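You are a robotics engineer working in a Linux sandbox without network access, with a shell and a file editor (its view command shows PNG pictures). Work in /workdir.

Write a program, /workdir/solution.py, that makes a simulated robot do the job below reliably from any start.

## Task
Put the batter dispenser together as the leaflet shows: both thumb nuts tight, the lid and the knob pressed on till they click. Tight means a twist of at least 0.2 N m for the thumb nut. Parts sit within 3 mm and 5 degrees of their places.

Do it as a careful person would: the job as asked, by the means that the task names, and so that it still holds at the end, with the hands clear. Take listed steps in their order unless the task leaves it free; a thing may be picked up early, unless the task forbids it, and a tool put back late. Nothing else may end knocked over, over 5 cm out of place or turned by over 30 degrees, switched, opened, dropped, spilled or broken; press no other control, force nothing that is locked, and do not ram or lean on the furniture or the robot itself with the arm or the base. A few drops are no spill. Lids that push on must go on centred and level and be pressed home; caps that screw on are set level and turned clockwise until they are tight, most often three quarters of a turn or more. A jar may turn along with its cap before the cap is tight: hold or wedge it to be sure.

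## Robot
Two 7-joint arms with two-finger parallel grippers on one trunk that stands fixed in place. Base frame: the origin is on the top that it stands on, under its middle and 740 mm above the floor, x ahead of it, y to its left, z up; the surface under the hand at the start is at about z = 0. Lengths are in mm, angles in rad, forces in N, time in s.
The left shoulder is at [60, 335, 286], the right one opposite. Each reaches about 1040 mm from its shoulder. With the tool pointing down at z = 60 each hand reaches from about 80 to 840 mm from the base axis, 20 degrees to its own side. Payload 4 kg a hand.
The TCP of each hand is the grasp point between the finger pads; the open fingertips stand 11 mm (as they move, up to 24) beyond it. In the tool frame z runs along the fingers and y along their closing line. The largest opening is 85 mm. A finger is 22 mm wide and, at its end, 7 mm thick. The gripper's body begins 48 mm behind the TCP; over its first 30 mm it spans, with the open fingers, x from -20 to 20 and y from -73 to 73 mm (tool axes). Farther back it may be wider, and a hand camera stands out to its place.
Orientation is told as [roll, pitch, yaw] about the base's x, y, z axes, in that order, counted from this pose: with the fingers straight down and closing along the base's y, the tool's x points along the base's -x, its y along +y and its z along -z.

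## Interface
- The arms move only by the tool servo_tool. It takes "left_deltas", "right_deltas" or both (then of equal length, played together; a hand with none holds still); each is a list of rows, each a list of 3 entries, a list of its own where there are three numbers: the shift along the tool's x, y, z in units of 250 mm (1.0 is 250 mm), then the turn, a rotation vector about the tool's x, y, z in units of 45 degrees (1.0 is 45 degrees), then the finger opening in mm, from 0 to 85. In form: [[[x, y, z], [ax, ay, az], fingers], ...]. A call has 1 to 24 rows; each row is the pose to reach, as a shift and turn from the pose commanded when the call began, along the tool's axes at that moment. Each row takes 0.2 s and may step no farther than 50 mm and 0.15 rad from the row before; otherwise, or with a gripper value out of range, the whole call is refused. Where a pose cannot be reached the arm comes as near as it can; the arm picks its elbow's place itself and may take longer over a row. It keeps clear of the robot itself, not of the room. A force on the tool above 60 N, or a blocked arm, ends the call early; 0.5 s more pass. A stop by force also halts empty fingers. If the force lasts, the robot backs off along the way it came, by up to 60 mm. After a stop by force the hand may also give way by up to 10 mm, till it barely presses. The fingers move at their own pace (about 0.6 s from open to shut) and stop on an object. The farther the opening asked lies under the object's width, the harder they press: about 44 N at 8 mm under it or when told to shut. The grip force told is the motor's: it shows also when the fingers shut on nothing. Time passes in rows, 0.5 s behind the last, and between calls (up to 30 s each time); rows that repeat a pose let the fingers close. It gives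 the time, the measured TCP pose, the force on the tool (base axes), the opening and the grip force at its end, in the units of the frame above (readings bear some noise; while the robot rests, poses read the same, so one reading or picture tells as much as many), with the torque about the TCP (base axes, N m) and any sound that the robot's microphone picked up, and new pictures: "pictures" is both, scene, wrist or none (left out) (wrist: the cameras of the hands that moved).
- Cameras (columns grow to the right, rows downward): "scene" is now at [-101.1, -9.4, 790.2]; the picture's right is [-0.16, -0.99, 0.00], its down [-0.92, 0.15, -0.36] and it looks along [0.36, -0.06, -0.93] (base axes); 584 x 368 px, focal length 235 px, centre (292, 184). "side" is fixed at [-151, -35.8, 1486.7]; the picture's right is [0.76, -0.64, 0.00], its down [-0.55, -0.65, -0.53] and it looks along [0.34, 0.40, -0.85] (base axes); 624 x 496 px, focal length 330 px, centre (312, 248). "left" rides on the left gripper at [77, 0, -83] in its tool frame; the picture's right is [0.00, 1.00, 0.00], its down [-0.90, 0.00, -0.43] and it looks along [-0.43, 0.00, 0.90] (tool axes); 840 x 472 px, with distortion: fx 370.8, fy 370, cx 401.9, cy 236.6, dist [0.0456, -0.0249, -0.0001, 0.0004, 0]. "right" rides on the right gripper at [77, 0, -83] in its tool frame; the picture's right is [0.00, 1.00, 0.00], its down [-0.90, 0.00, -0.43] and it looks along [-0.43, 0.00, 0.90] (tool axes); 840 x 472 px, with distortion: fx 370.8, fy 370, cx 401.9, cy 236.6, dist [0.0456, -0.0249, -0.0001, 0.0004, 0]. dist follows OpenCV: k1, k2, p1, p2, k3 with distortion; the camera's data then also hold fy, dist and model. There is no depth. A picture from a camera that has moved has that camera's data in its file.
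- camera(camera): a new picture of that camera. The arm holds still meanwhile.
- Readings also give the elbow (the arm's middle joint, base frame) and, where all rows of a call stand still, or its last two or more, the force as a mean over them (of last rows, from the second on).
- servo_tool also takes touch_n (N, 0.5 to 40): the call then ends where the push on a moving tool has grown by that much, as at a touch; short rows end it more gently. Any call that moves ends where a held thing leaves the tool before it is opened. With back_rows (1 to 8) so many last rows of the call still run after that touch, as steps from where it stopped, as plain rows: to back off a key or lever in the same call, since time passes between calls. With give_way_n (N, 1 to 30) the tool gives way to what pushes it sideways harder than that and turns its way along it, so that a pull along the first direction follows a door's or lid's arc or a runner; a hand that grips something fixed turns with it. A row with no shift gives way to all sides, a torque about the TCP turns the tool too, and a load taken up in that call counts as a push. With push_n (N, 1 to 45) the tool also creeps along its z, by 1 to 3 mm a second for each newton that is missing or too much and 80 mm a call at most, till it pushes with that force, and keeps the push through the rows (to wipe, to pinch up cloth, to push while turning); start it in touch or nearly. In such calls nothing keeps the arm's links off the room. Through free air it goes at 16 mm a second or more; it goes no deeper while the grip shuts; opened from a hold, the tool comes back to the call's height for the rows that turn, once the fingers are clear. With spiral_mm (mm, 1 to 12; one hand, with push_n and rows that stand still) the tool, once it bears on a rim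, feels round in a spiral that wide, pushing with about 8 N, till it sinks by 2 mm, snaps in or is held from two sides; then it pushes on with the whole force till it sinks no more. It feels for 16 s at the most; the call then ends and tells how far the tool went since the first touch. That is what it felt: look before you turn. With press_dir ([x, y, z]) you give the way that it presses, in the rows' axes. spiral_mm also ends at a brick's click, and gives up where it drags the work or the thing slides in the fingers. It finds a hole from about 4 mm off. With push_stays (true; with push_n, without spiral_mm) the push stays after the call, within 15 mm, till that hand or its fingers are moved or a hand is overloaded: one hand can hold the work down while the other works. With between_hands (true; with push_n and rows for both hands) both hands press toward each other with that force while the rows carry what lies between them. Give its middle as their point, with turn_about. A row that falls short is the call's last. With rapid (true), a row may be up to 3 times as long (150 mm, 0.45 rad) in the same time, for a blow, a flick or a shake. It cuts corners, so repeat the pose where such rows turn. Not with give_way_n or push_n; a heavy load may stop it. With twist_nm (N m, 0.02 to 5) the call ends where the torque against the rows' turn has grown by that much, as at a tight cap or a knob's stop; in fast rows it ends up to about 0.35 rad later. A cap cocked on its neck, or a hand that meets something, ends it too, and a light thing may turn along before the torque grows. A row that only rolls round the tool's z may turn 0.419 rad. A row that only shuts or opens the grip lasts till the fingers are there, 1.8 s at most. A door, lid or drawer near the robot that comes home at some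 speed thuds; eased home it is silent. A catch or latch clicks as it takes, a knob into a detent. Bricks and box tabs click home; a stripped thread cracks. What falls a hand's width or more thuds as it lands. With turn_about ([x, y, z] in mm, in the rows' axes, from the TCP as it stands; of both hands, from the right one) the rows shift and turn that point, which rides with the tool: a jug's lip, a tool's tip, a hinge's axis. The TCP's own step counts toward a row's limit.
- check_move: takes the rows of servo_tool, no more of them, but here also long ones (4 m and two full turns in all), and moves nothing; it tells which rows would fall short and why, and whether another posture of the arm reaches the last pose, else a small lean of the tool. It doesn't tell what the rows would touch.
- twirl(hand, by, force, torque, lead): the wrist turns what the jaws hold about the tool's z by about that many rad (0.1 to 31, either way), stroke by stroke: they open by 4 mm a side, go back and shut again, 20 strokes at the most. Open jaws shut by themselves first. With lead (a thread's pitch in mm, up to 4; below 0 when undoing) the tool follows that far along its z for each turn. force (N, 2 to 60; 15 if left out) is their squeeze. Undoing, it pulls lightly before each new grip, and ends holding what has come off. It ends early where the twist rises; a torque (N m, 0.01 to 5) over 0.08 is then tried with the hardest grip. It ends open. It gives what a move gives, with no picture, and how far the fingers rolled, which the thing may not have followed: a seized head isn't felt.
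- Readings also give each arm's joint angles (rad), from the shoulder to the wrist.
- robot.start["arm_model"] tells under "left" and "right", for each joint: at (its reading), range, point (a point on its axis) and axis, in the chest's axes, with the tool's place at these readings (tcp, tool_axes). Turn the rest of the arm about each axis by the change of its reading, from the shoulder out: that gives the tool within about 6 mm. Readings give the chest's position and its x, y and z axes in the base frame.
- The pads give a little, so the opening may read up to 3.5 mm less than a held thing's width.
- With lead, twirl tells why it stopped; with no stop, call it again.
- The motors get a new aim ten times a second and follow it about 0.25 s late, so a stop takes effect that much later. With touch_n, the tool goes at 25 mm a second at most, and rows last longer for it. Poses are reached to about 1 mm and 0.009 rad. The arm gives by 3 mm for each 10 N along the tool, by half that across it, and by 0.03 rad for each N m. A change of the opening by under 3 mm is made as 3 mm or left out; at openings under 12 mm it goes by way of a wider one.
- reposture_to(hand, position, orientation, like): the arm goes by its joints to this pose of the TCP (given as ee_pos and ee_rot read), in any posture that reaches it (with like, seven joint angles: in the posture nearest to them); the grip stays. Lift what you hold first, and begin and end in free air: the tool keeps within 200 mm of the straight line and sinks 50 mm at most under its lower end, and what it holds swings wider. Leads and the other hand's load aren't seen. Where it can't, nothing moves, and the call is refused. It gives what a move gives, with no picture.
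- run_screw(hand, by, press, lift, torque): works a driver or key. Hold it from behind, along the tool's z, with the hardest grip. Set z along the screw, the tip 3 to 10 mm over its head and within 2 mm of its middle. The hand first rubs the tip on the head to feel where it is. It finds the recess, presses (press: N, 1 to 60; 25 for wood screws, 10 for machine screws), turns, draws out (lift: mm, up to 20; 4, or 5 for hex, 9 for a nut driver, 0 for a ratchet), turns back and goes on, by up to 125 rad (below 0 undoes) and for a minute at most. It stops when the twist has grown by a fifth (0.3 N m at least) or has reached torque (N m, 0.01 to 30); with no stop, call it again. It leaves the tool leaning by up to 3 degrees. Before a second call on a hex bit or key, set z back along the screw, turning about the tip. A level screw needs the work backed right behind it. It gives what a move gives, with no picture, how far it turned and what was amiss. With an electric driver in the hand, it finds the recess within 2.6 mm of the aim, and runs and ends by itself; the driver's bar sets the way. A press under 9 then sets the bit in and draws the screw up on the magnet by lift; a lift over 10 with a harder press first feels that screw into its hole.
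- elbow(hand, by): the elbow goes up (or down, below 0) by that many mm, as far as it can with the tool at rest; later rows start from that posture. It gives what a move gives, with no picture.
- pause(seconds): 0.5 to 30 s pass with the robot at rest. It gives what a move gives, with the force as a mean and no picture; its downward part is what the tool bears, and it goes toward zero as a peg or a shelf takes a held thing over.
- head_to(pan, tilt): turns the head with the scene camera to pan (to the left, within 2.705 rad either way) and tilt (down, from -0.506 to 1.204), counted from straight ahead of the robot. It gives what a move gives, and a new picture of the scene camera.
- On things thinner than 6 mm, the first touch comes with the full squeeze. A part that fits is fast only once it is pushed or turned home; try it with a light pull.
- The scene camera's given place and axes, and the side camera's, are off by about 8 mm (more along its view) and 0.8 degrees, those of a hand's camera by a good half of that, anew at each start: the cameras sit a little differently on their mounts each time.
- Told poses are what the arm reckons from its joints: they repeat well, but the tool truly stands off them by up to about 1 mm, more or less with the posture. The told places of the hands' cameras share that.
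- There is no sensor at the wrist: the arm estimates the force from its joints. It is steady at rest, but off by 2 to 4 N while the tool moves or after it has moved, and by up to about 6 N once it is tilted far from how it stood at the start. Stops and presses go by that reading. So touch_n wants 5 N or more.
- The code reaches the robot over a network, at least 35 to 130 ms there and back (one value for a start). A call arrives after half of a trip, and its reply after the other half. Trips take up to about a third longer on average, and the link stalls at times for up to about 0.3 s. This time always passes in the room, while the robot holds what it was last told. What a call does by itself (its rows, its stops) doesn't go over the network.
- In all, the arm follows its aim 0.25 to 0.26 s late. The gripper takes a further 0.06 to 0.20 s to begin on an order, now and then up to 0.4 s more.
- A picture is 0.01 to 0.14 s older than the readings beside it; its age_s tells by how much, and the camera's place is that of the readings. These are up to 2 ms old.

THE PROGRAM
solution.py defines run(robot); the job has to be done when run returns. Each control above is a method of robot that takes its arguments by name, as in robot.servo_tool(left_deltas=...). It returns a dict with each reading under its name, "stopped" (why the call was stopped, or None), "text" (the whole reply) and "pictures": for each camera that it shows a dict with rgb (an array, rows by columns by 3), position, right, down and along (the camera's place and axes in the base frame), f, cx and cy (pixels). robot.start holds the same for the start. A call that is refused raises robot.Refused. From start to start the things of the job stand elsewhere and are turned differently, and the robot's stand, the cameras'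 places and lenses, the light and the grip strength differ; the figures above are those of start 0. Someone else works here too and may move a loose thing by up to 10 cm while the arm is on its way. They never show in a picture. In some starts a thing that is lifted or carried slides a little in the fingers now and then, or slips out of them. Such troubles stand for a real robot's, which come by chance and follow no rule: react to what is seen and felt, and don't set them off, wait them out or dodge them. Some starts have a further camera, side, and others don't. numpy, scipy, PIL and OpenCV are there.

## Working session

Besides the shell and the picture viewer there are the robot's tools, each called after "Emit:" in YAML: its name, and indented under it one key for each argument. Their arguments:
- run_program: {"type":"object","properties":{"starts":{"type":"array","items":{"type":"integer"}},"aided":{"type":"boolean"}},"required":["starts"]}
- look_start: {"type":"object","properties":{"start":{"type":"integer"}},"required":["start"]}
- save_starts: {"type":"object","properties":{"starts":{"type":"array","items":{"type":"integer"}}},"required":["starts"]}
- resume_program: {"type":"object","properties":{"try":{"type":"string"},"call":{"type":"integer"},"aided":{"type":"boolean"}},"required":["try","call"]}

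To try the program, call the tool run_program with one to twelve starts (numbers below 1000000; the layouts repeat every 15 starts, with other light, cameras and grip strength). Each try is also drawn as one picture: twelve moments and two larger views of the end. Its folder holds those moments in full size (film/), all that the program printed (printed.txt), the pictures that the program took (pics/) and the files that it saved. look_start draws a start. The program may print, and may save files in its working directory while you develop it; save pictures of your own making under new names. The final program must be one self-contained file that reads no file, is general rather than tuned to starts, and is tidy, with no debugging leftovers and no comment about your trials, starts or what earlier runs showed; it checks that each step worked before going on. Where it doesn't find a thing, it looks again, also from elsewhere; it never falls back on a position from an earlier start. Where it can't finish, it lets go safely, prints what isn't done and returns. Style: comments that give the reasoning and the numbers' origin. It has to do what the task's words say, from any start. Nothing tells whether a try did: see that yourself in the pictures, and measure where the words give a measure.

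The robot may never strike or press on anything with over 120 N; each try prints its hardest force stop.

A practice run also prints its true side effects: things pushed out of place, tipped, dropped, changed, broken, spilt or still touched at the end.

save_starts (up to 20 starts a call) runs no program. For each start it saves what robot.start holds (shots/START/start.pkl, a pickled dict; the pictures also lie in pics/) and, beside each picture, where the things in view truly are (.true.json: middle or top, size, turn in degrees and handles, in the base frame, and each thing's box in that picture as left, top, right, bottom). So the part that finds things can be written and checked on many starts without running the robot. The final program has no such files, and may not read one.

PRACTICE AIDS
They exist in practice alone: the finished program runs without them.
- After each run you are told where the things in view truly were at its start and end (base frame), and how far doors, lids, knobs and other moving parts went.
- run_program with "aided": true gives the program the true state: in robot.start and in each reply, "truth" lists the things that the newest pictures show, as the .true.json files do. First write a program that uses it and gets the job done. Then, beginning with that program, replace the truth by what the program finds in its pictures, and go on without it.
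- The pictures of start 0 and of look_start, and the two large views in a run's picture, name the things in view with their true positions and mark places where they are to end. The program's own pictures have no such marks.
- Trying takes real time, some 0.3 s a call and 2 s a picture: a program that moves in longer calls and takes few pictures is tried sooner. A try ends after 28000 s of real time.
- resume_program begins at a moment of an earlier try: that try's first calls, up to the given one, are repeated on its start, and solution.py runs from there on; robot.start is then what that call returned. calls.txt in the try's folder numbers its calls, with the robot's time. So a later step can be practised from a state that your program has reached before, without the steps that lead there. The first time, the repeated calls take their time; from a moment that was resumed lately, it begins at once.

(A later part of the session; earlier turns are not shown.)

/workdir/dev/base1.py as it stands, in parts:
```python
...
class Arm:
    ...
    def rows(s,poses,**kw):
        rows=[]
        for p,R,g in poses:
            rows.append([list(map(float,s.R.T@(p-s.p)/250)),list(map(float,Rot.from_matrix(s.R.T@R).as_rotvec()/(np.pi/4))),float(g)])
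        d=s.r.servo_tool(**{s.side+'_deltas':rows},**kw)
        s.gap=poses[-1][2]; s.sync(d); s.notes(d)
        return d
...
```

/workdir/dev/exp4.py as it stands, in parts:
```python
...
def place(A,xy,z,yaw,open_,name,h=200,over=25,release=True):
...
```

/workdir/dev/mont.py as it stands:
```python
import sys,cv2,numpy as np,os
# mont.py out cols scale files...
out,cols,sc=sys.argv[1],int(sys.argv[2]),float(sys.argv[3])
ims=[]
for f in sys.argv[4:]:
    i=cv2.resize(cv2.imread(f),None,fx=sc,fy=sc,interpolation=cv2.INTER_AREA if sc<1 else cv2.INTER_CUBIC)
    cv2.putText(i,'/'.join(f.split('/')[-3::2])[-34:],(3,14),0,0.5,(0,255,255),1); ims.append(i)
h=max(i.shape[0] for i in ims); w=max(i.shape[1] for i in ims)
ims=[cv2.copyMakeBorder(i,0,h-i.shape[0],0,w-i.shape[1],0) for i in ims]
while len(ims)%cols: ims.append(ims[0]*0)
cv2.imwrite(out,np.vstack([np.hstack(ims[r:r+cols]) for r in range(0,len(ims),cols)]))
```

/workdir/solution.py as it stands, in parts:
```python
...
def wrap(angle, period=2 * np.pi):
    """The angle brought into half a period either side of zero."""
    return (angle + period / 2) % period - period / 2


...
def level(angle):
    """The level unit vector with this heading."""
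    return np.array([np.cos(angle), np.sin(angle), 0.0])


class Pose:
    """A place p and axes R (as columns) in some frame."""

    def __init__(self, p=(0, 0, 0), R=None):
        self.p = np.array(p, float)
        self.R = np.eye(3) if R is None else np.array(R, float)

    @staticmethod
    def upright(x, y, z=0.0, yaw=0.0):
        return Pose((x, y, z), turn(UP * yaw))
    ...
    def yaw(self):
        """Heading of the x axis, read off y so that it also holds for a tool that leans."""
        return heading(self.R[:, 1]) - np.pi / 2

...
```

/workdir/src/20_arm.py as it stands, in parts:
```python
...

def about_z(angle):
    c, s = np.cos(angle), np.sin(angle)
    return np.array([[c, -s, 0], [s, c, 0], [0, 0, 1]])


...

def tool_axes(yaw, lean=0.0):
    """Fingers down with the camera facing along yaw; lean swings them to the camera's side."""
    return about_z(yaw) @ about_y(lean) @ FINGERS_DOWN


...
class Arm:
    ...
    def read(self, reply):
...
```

```bash
cd /workdir; ls runs; cat runs/010*/printed.txt | cut -c1-200 | head -40
```

```text
002_start0
003_start0
004_start0
005_start0
006_start0
007_start0
008_start0
009_start0
010_start0
010_start10
left 25 450 t 21.1 [-0.    0.   -0.   -0.    0.    0.    0.01] [-0.74  0.84 -0.89]
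   creep [ 0.1  0.6 -0.1]
left 25 700 t 25.1 [ 0.    0.    0.01 -0.   -0.01  0.    0.01] [-0.49  1.09 -0.54]
   creep [-0.3  0.   0.4]
left -10 700 t 28.2 [-0.    0.   -0.01 -0.    0.01  0.   -0.01] [0.1  0.51 0.13]
   creep [0.1 0.3 0.2]
left -10 450 t 32.2 [-0.01 -0.   -0.02  0.    0.01 -0.   -0.  ] [0.12 0.89 0.15]
   creep [ 0.3 -0.1 -0.4]
left -40 700 t 36.1 [-0.    0.   -0.01 -0.    0.02  0.   -0.01] [0.63 0.2  0.14]
   creep [-0.1  0.3  0.4]
left -45 450 t 40.1 [-0.01 -0.   -0.02  0.    0.01 -0.   -0.01] [ 1.28  1.18 -0.55]
   creep [ 0.3 -0.2 -0.2]
left -70 400 t 43.0 [-0.07  0.   -0.08 -0.    0.01  0.   -0.01] [ 1.53 -0.16  0.02]
   creep [ 0.4  0.  -0.2]
right 25 450 t 53.8 [-0.02  0.   -0.02 -0.    0.01 -0.   -0.01] [-0.08 -0.85  0.42]
   creep [-0.2 -0.1  0.1]
right 25 700 t 57.7 [-0.01  0.   -0.01 -0.01  0.    0.01 -0.  ] [-0.59 -0.8  -0.13]
   creep [-0.1  0.2  0.1]
right -10 700 t 60.9 [-0.01  0.   -0.01 -0.01  0.02  0.01 -0.01] [ 0.52 -2.22 -0.53]
   creep [-0.3  0.  -0.2]
right -10 450 t 64.8 [-0.02 -0.   -0.02  0.    0.01 -0.   -0.  ] [ 0.24 -0.95  0.29]
   creep [ 0.2  0.  -0.1]
right -40 700 t 68.8 [-0.01  0.   -0.01 -0.01  0.01  0.01 -0.01] [ 0.64 -0.95  0.07]
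   creep [ 0.  -0.3  0. ]
right -45 450 t 72.7 [-0.02 -0.   -0.03  0.    0.01 -0.   -0.01] [ 0.78 -0.83 -0.15]
   creep [ 0.3  0.2 -0.3]
right -70 400 t 75.4 [-0.08  0.   -0.08 -0.    0.01 -0.   -0.01] [1.35 0.12 0.  ]
   creep [0.3 0.3 0.2]
left 25 450 t 20.4 [ 0.    0.    0.01 -0.    0.    0.   -0.  ] [-0.63  1.46 -0.  ]
   creep [-0.3  0.3 -0.1]
left 25 700 t 24.5 [ 0.    0.    0.01 -0.01 -0.02  0.01  0.02] [-1.4   2.15 -0.63]
   creep [-0.3  0.2  0.2]
left -10 700 t 28.0 [-0.01  0.   -0.02 -0.    0.02  0.   -0.02] [0.38 1.19 0.59]
   creep [ 0.1  0.5 -0.1]
left -10 450 t 31.9 [-0.02 -0.   -0.03  0.    0.01 -0.   -0.01] [ 0.7   1.26 -0.32]
   creep [-0.1  0.1  0. ]
left -40 700 t 36.0 [-0.03  0.   -0.04 -0.    0.02  0.   -0.01] [ 1.73  1.45 -0.58]
   creep [-0.2  0.  -0.1]
left -45 450 t 40.0 [-0.04  0.   -0.04 -0.    0.01  0.   -0.01] [1.87 0.74 0.19]
   creep [ 0.2  0.3 -0.2]
```

```bash
cd /workdir; python dev/mont.py pics/m.png 4 0.57 runs/010_start0/pics/0{0[1-9],[1-9][0-9]}_*.png 2>&1 | tail -1; ls runs/010_start0/pics/*.png | wc -l;  python dev/mont.py pics/m.png 4 0.57 $(ls runs/010_start0/pics/*.png | grep -v 000_)
```

```text
19
```

View /workdir/pics/m.png

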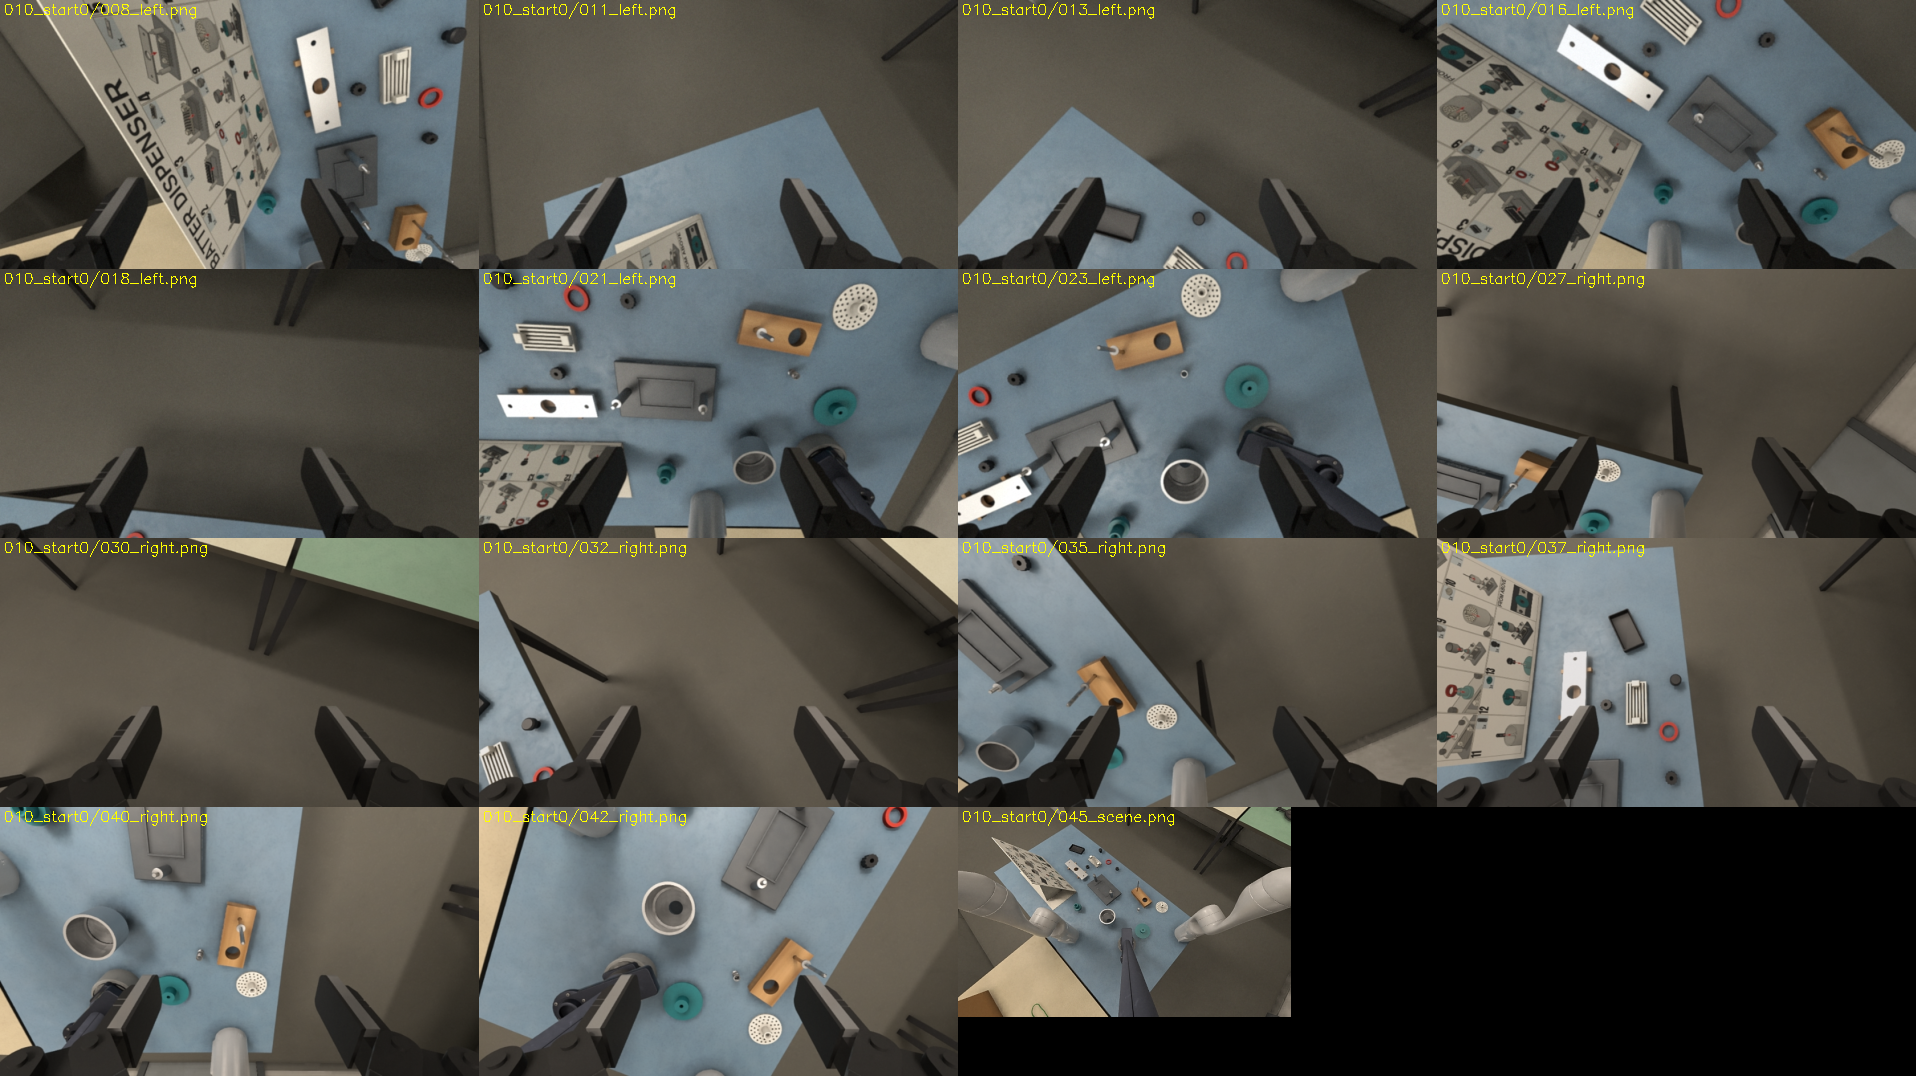

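```bash
cd /workdir; cat > /tmp/c.py <<'EOF'
import pickle,numpy as np,cv2,json,glob
np.set_printoptions(suppress=True,precision=2,linewidth=200)
tiles=[]
for n in range(15):
    s=pickle.load(open(f'/workdir/shots/{n}/start.pkl','rb'))
    out=[]
    for cam in('scene','left','right'):
        im=cv2.GaussianBlur(s['pictures'][cam]['rgb'].astype(np.float32),(0,0),1.5); L=np.log(im+4)
        u=L[...,1]-L[...,0]; v=L[...,2]-L[...,1]
        m=(u+v>0.18)&(v>0.05)&(im.mean(2)>60)
        out.append('%s %4.2f u%5.2f v%5.2f L%3d sd%.3f %.3f'%(cam[0],m.mean(),np.median(u[m]),np.median(v[m]),np.median(im.mean(2)[m]),u[m].std(),v[m].std()) if m.mean()>0.01 else cam[0]+' none'+' '*33)
    print(n,' | '.join(out))
EOF
python /tmp/c.py;  python dev/mont.py pics/m.png 5 0.46 $(for n in 1 2 3 4 5 6 7 8 9 10 11 12 13 14; do echo shots/$n/pics/000_left.png shots/$n/pics/000_right.png; done)
```

```text
0 s 0.03 u 0.13 v 0.06 L118 sd0.005 0.004 | l 0.28 u 0.15 v 0.08 L116 sd0.011 0.008 | r 0.04 u 0.12 v 0.06 L119 sd0.005 0.003
1 s 0.24 u 0.20 v 0.15 L 92 sd0.048 0.018 | l 0.33 u 0.21 v 0.15 L107 sd0.025 0.018 | r 0.36 u 0.15 v 0.11 L135 sd0.016 0.012
2 s 0.19 u 0.17 v 0.13 L132 sd0.049 0.015 | l 0.34 u 0.12 v 0.11 L127 sd0.015 0.009 | r 0.34 u 0.16 v 0.13 L147 sd0.067 0.011
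3 s 0.19 u 0.15 v 0.10 L109 sd0.017 0.010 | l 0.30 u 0.15 v 0.10 L126 sd0.011 0.008 | r 0.32 u 0.13 v 0.10 L133 sd0.017 0.010
4 s 0.20 u 0.13 v 0.09 L122 sd0.020 0.009 | l 0.39 u 0.09 v 0.14 L130 sd0.015 0.011 | r 0.09 u 0.11 v 0.08 L120 sd0.008 0.005
5 s 0.23 u 0.21 v 0.15 L100 sd0.055 0.018 | l 0.29 u 0.17 v 0.11 L116 sd0.024 0.009 | r 0.23 u 0.11 v 0.09 L127 sd0.018 0.009
6 s 0.12 u 0.12 v 0.08 L107 sd0.009 0.006 | l 0.41 u 0.19 v 0.11 L125 sd0.016 0.011 | r 0.08 u 0.12 v 0.07 L121 sd0.007 0.005
7 s 0.15 u 0.15 v 0.07 L101 sd0.011 0.007 | l 0.30 u 0.17 v 0.10 L130 sd0.013 0.008 | r 0.10 u 0.13 v 0.07 L119 sd0.008 0.004
8 s 0.16 u 0.15 v 0.07 L112 sd0.010 0.008 | l 0.20 u 0.17 v 0.06 L118 sd0.009 0.005 | r none                                 
9 s 0.15 u 0.14 v 0.08 L121 sd0.013 0.008 | l 0.27 u 0.15 v 0.06 L135 sd0.012 0.007 | r 0.25 u 0.14 v 0.07 L142 sd0.012 0.005
10 s 0.22 u 0.18 v 0.11 L110 sd0.022 0.011 | l 0.39 u 0.16 v 0.10 L112 sd0.037 0.011 | r 0.39 u 0.14 v 0.09 L119 sd0.015 0.008
11 s 0.22 u 0.12 v 0.10 L115 sd0.027 0.009 | l 0.28 u 0.15 v 0.12 L147 sd0.085 0.011 | r 0.46 u 0.15 v 0.11 L133 sd0.047 0.011
12 s none                                  | l 0.27 u 0.13 v 0.08 L151 sd0.010 0.005 | r 0.30 u 0.14 v 0.07 L133 sd0.022 0.009
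13 s 0.20 u 0.17 v 0.09 L 93 sd0.018 0.009 | l 0.02 u 0.11 v 0.08 L105 sd0.007 0.006 | r 0.39 u 0.18 v 0.14 L119 sd0.049 0.015
14 s 0.26 u 0.17 v 0.15 L121 sd0.065 0.015 | l 0.32 u 0.21 v 0.18 L149 sd0.137 0.026 | r 0.40 u 0.20 v 0.17 L138 sd0.099 0.023
```

View /workdir/pics/m.png

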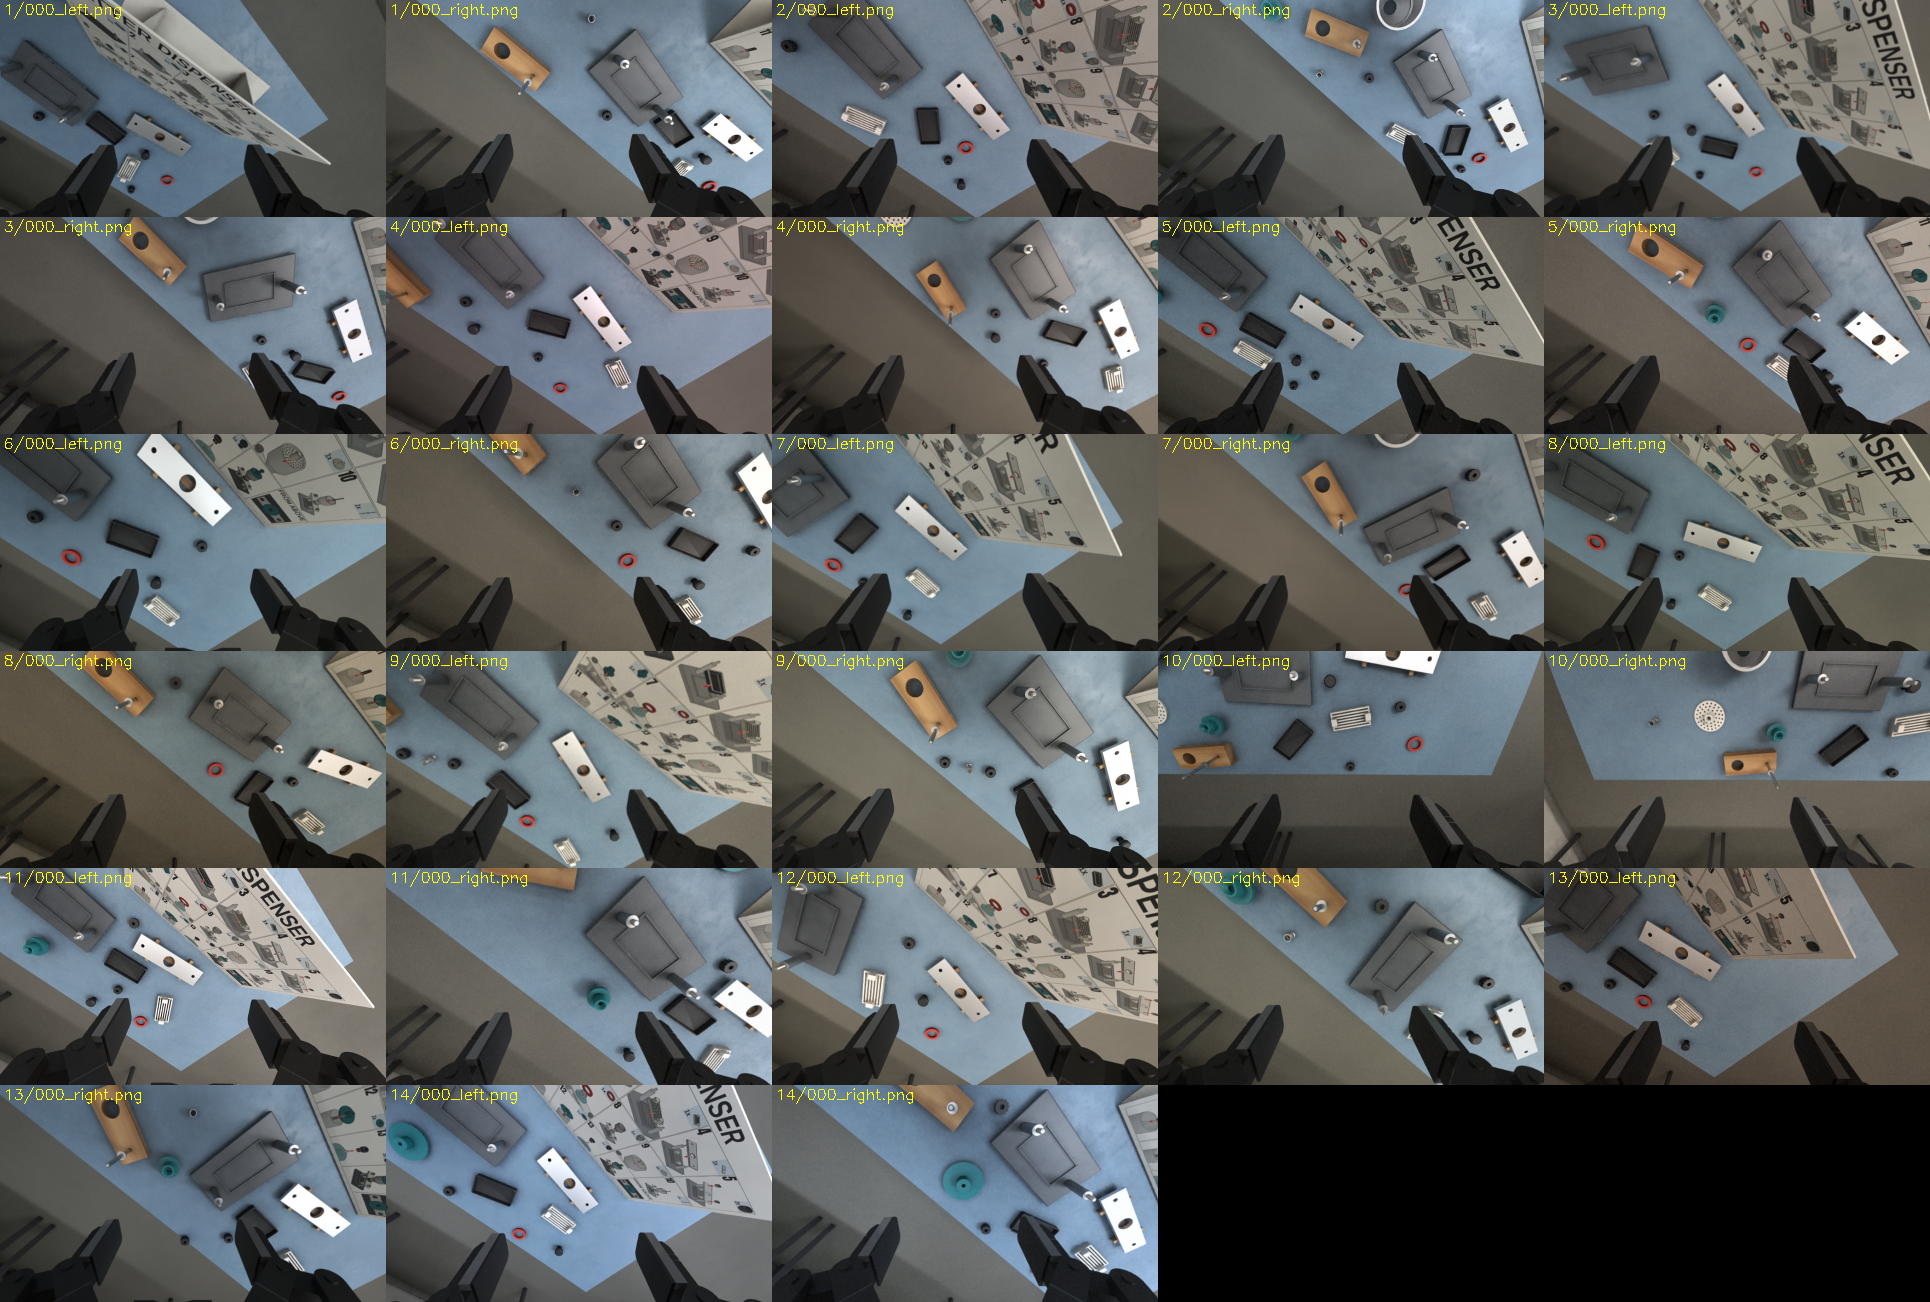

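```bash
cd /workdir; cat > src/00_head.py <<'EOF'
import cv2
import numpy as np
from scipy.spatial.transform import Rotation

UP = np.array([0.0, 0.0, 1.0])


# ---------------------------------------------------------------- poses

def wrap(angle, period=2 * np.pi):
    """The angle brought into half a period either side of zero."""
    return (angle + period / 2) % period - period / 2


def turn(rotvec):
    return Rotation.from_rotvec(rotvec).as_matrix()


def rotvec_of(matrix):
    return Rotation.from_matrix(matrix).as_rotvec()


def about_y(angle):
    c, s = np.cos(angle), np.sin(angle)
    return np.array([[c, 0, s], [0, 1, 0], [-s, 0, c]])


def about_z(angle):
    c, s = np.cos(angle), np.sin(angle)
    return np.array([[c, -s, 0], [s, c, 0], [0, 0, 1]])


def unit(vectors):
    return vectors / (np.linalg.norm(vectors, axis=-1, keepdims=True) + 1e-12)


def heading(vector):
    return float(np.arctan2(vector[1], vector[0]))


def level(angle):
    """The level unit vector with this heading."""
    return np.array([np.cos(angle), np.sin(angle), 0.0])


def apart(a, b):
    """The distance of two poses as seen from above."""
    return float(np.hypot(*(a.p - b.p)[:2]))


class Pose:
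    """A place p and axes R (as columns) in some frame."""

    def __init__(self, p=(0, 0, 0), R=np.eye(3)):
        self.p, self.R = np.array(p, float), np.array(R, float)

    def __mul__(self, other):
        return Pose(self.R @ other.p + self.p, self.R @ other.R)

    def inverse(self):
        return Pose(-self.R.T @ self.p, self.R.T)

    def outer(self, points):
        return np.asarray(points) @ self.R.T + self.p

    def inner(self, points):
        return (np.asarray(points) - self.p) @ self.R

    def shifted(self, shift):
        return Pose(self.p + shift, self.R)

    def raised(self, height):
        return self.shifted(UP * height)

    def turned(self, rotvec, about=None):
        about = self.p if about is None else about
        return Pose(turn(rotvec) @ (self.p - about) + about, turn(rotvec) @ self.R)

    @property
    def yaw(self):
        """Heading of the x axis, read off y so that it also holds for a tool that leans."""
        return heading(self.R[:, 1]) - np.pi / 2

    @property
    def tilt(self):
        return float(np.arccos(np.clip(self.R[2, 2], -1, 1)))


def at(x=0.0, y=0.0, z=0.0, yaw=0.0):
    return Pose((x, y, z), about_z(yaw))


def toward(start, end):
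    """The pose at start whose z axis points at end."""
    axis = unit(np.subtract(end, start))
    across = np.cross(UP, axis)
    return Pose(start, turn(unit(across) * np.arccos(axis[2])))
EOF
cat > src/10_solids.py <<'EOF'


# ---------------------------------------------------------------- shapes

def box_distance(*excess):
    """Signed distance from a box, given how far a point lies beyond each pair of faces."""
    outside = np.sqrt(sum(np.maximum(e, 0) ** 2 for e in excess))
    return outside + np.minimum(np.maximum.reduce(excess), 0)


def line_samples(a, b, spacing):
    """Points along a line, each with the line's direction."""
    count = max(1, int(np.linalg.norm(b - a) / spacing))
    shares = (np.arange(count)[:, None] + 0.5) / count
    return np.hstack([a + shares * (b - a), np.tile(unit(b - a), (count, 1))])


def circle_samples(radius, z, spacing):
    angle = np.linspace(0, 2 * np.pi, max(12, int(2 * np.pi * radius / spacing)), endpoint=False)
    c, s, zero = np.cos(angle), np.sin(angle), np.zeros_like(angle)
    return np.c_[radius * c, radius * s, z + zero, -s, c, zero]


class Round:
    """A cylinder or cone along z. radius and bore are one number or a (bottom, top) pair."""

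    def __init__(self, radius, z0, z1, bore=0.0, place=Pose()):
        self.radius, self.bore = np.broadcast_to(radius, 2), np.broadcast_to(bore, 2)
        self.z, self.place = (z0, z1), place

    def distance(self, points):
        x, y, z = np.moveaxis(points, -1, 0)
        rho = np.hypot(x, y)
        radial = rho - np.interp(z, self.z, self.radius)
        if self.bore.any():
            radial = np.maximum(radial, np.interp(z, self.z, self.bore) - rho)
        return box_distance(radial, np.maximum(self.z[0] - z, z - self.z[1]))

    def edges(self, eye, spacing):
        found = [circle_samples(r, z, spacing)
                 for radii in (self.radius, self.bore) for r, z in zip(radii, self.z) if r > 0]
        # The outline of the mantle lies where the line of sight grazes it.
        slope = (self.radius[1] - self.radius[0]) / (self.z[1] - self.z[0])
        graze = (self.radius[0] + slope * (eye[2] - self.z[0])) / (np.hypot(*eye[:2]) + 1e-6)
        for side in (-1, 1) if abs(graze) < 1 else ():
            out = level(heading(eye) + side * np.arccos(graze))
            ends = [out * r + UP * z for r, z in zip(self.radius, self.z)]
            found.append(line_samples(*ends, spacing))
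        return found

    def corners(self):
        return np.vstack([circle_samples(r, z, 8)[:, :3] for r, z in zip(self.radius, self.z)])


class Box:
    """A box about the z axis; with a wall it is a frame, open above and below."""

    def __init__(self, length, width, z0, z1, wall=0.0, place=Pose()):
        self.half, self.middle = np.array([length, width, z1 - z0]) / 2, UP * (z0 + z1) / 2
        self.wall, self.place = wall, place

    def distance(self, points):
        x, y, z = np.moveaxis(np.abs(points - self.middle) - self.half, -1, 0)
        if self.wall:
            return np.maximum(box_distance(x, y, z), -np.maximum(x, y) - self.wall)
        return box_distance(x, y, z)

    def edges(self, eye, spacing):
        top, foot = np.split(self.corners(), 2)
        loops = [top, foot]
        if self.wall:
            loops.append(top - np.sign(top) * (self.wall, self.wall, 0))
        found = [line_samples(loop[i - 1], loop[i], spacing) for loop in loops for i in range(4)]
        return found + [line_samples(a, b, spacing) for a, b in zip(foot, top)]

    def corners(self):
        signs = [(x, y, z) for z in (1, -1) for x, y in ((1, 1), (-1, 1), (-1, -1), (1, -1))]
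        return self.middle + signs * self.half


class Shape:
    """The solids that make up one thing, and holes (radius, place) of which the rim counts."""

    def __init__(self, *solids, holes=()):
        self.solids, self.holes = solids, holes
        self.corners = np.vstack([solid.place.outer(solid.corners()) for solid in solids])
        self.middle = (self.corners.min(0) + self.corners.max(0)) / 2
        self.radius = np.linalg.norm(self.corners - self.middle, axis=1).max()

    def distance(self, points):
        return np.minimum.reduce([s.distance(s.place.inner(points)) for s in self.solids])

    def edges(self, eye, spacing):
        """Points on the edges seen from eye, hidden or not, and the edges' directions."""
        found = [(s.place, np.vstack(s.edges(s.place.inner(eye), spacing))) for s in self.solids]
        found += [(place, circle_samples(radius, 0, spacing)) for radius, place in self.holes]
        return (np.vstack([place.outer(rows[:, :3]) for place, rows in found]),
                np.vstack([rows[:, 3:] @ place.R.T for place, rows in found]))
EOF
python - <<'EOF'
import re
s=open('/workdir/src/20_arm.py').read()
a=s.index('def about_z'); b=s.index('def tool_axes')
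open('/workdir/src/20_arm.py','w').write(s[:a]+s[b:])
EOF
python - <<'EOF'
import cv2,numpy as np
def c(f,x0,y0,x1,y1,s): return cv2.resize(cv2.imread(f)[y0:y1,x0:x1],None,fx=s,fy=s,interpolation=cv2.INTER_CUBIC)
a=c('/workdir/shots/14/pics/000_side.png',170,0,624,480,1.9)
b=c('/workdir/shots/12/pics/000_side.png',20,60,500,400,2.1)
b=cv2.copyMakeBorder(b,0,a.shape[0]-b.shape[0],0,0,0)
cv2.imwrite('/workdir/pics/m.png',np.clip(np.hstack([a,b])*1.25,0,255).astype(np.uint8))
EOF
cat shots/0/pics/000_scene.true.json | python -c "
import json,sys
d=json.load(sys.stdin)
for t in (d if isinstance(d,list) else d.get('things',d)): print(t)" | cut -c1-200 | grep -E "leaflet|nozzle|spring|block"
```

```text
{'name': 'nozzle', 'centre': [230.0, 303.0, 30.0], 'size': [48.0, 48.0, 60.0], 'yaw': 110.0, 'tilt': 0, 'foot_top_z': [0.0, 60.0], 'box': [184, 183, 199, 197]}
{'name': 'leaflet', 'centre': [442.0, 547.0, 133.0], 'size': [420.0, 193.0, 265.0], 'yaw': 44.0, 'tilt': 0, 'foot_top_z': [0.0, 265.0], 'box': [13, 85, 186, 202]}
{'name': 'drying block', 'centre': [303.0, -100.0, 15.0], 'size': [140.0, 60.0, 30.0], 'yaw': 35.0, 'tilt': 0, 'foot_top_z': [0.0, 30.0], 'box': [283, 139, 321, 175]}
```

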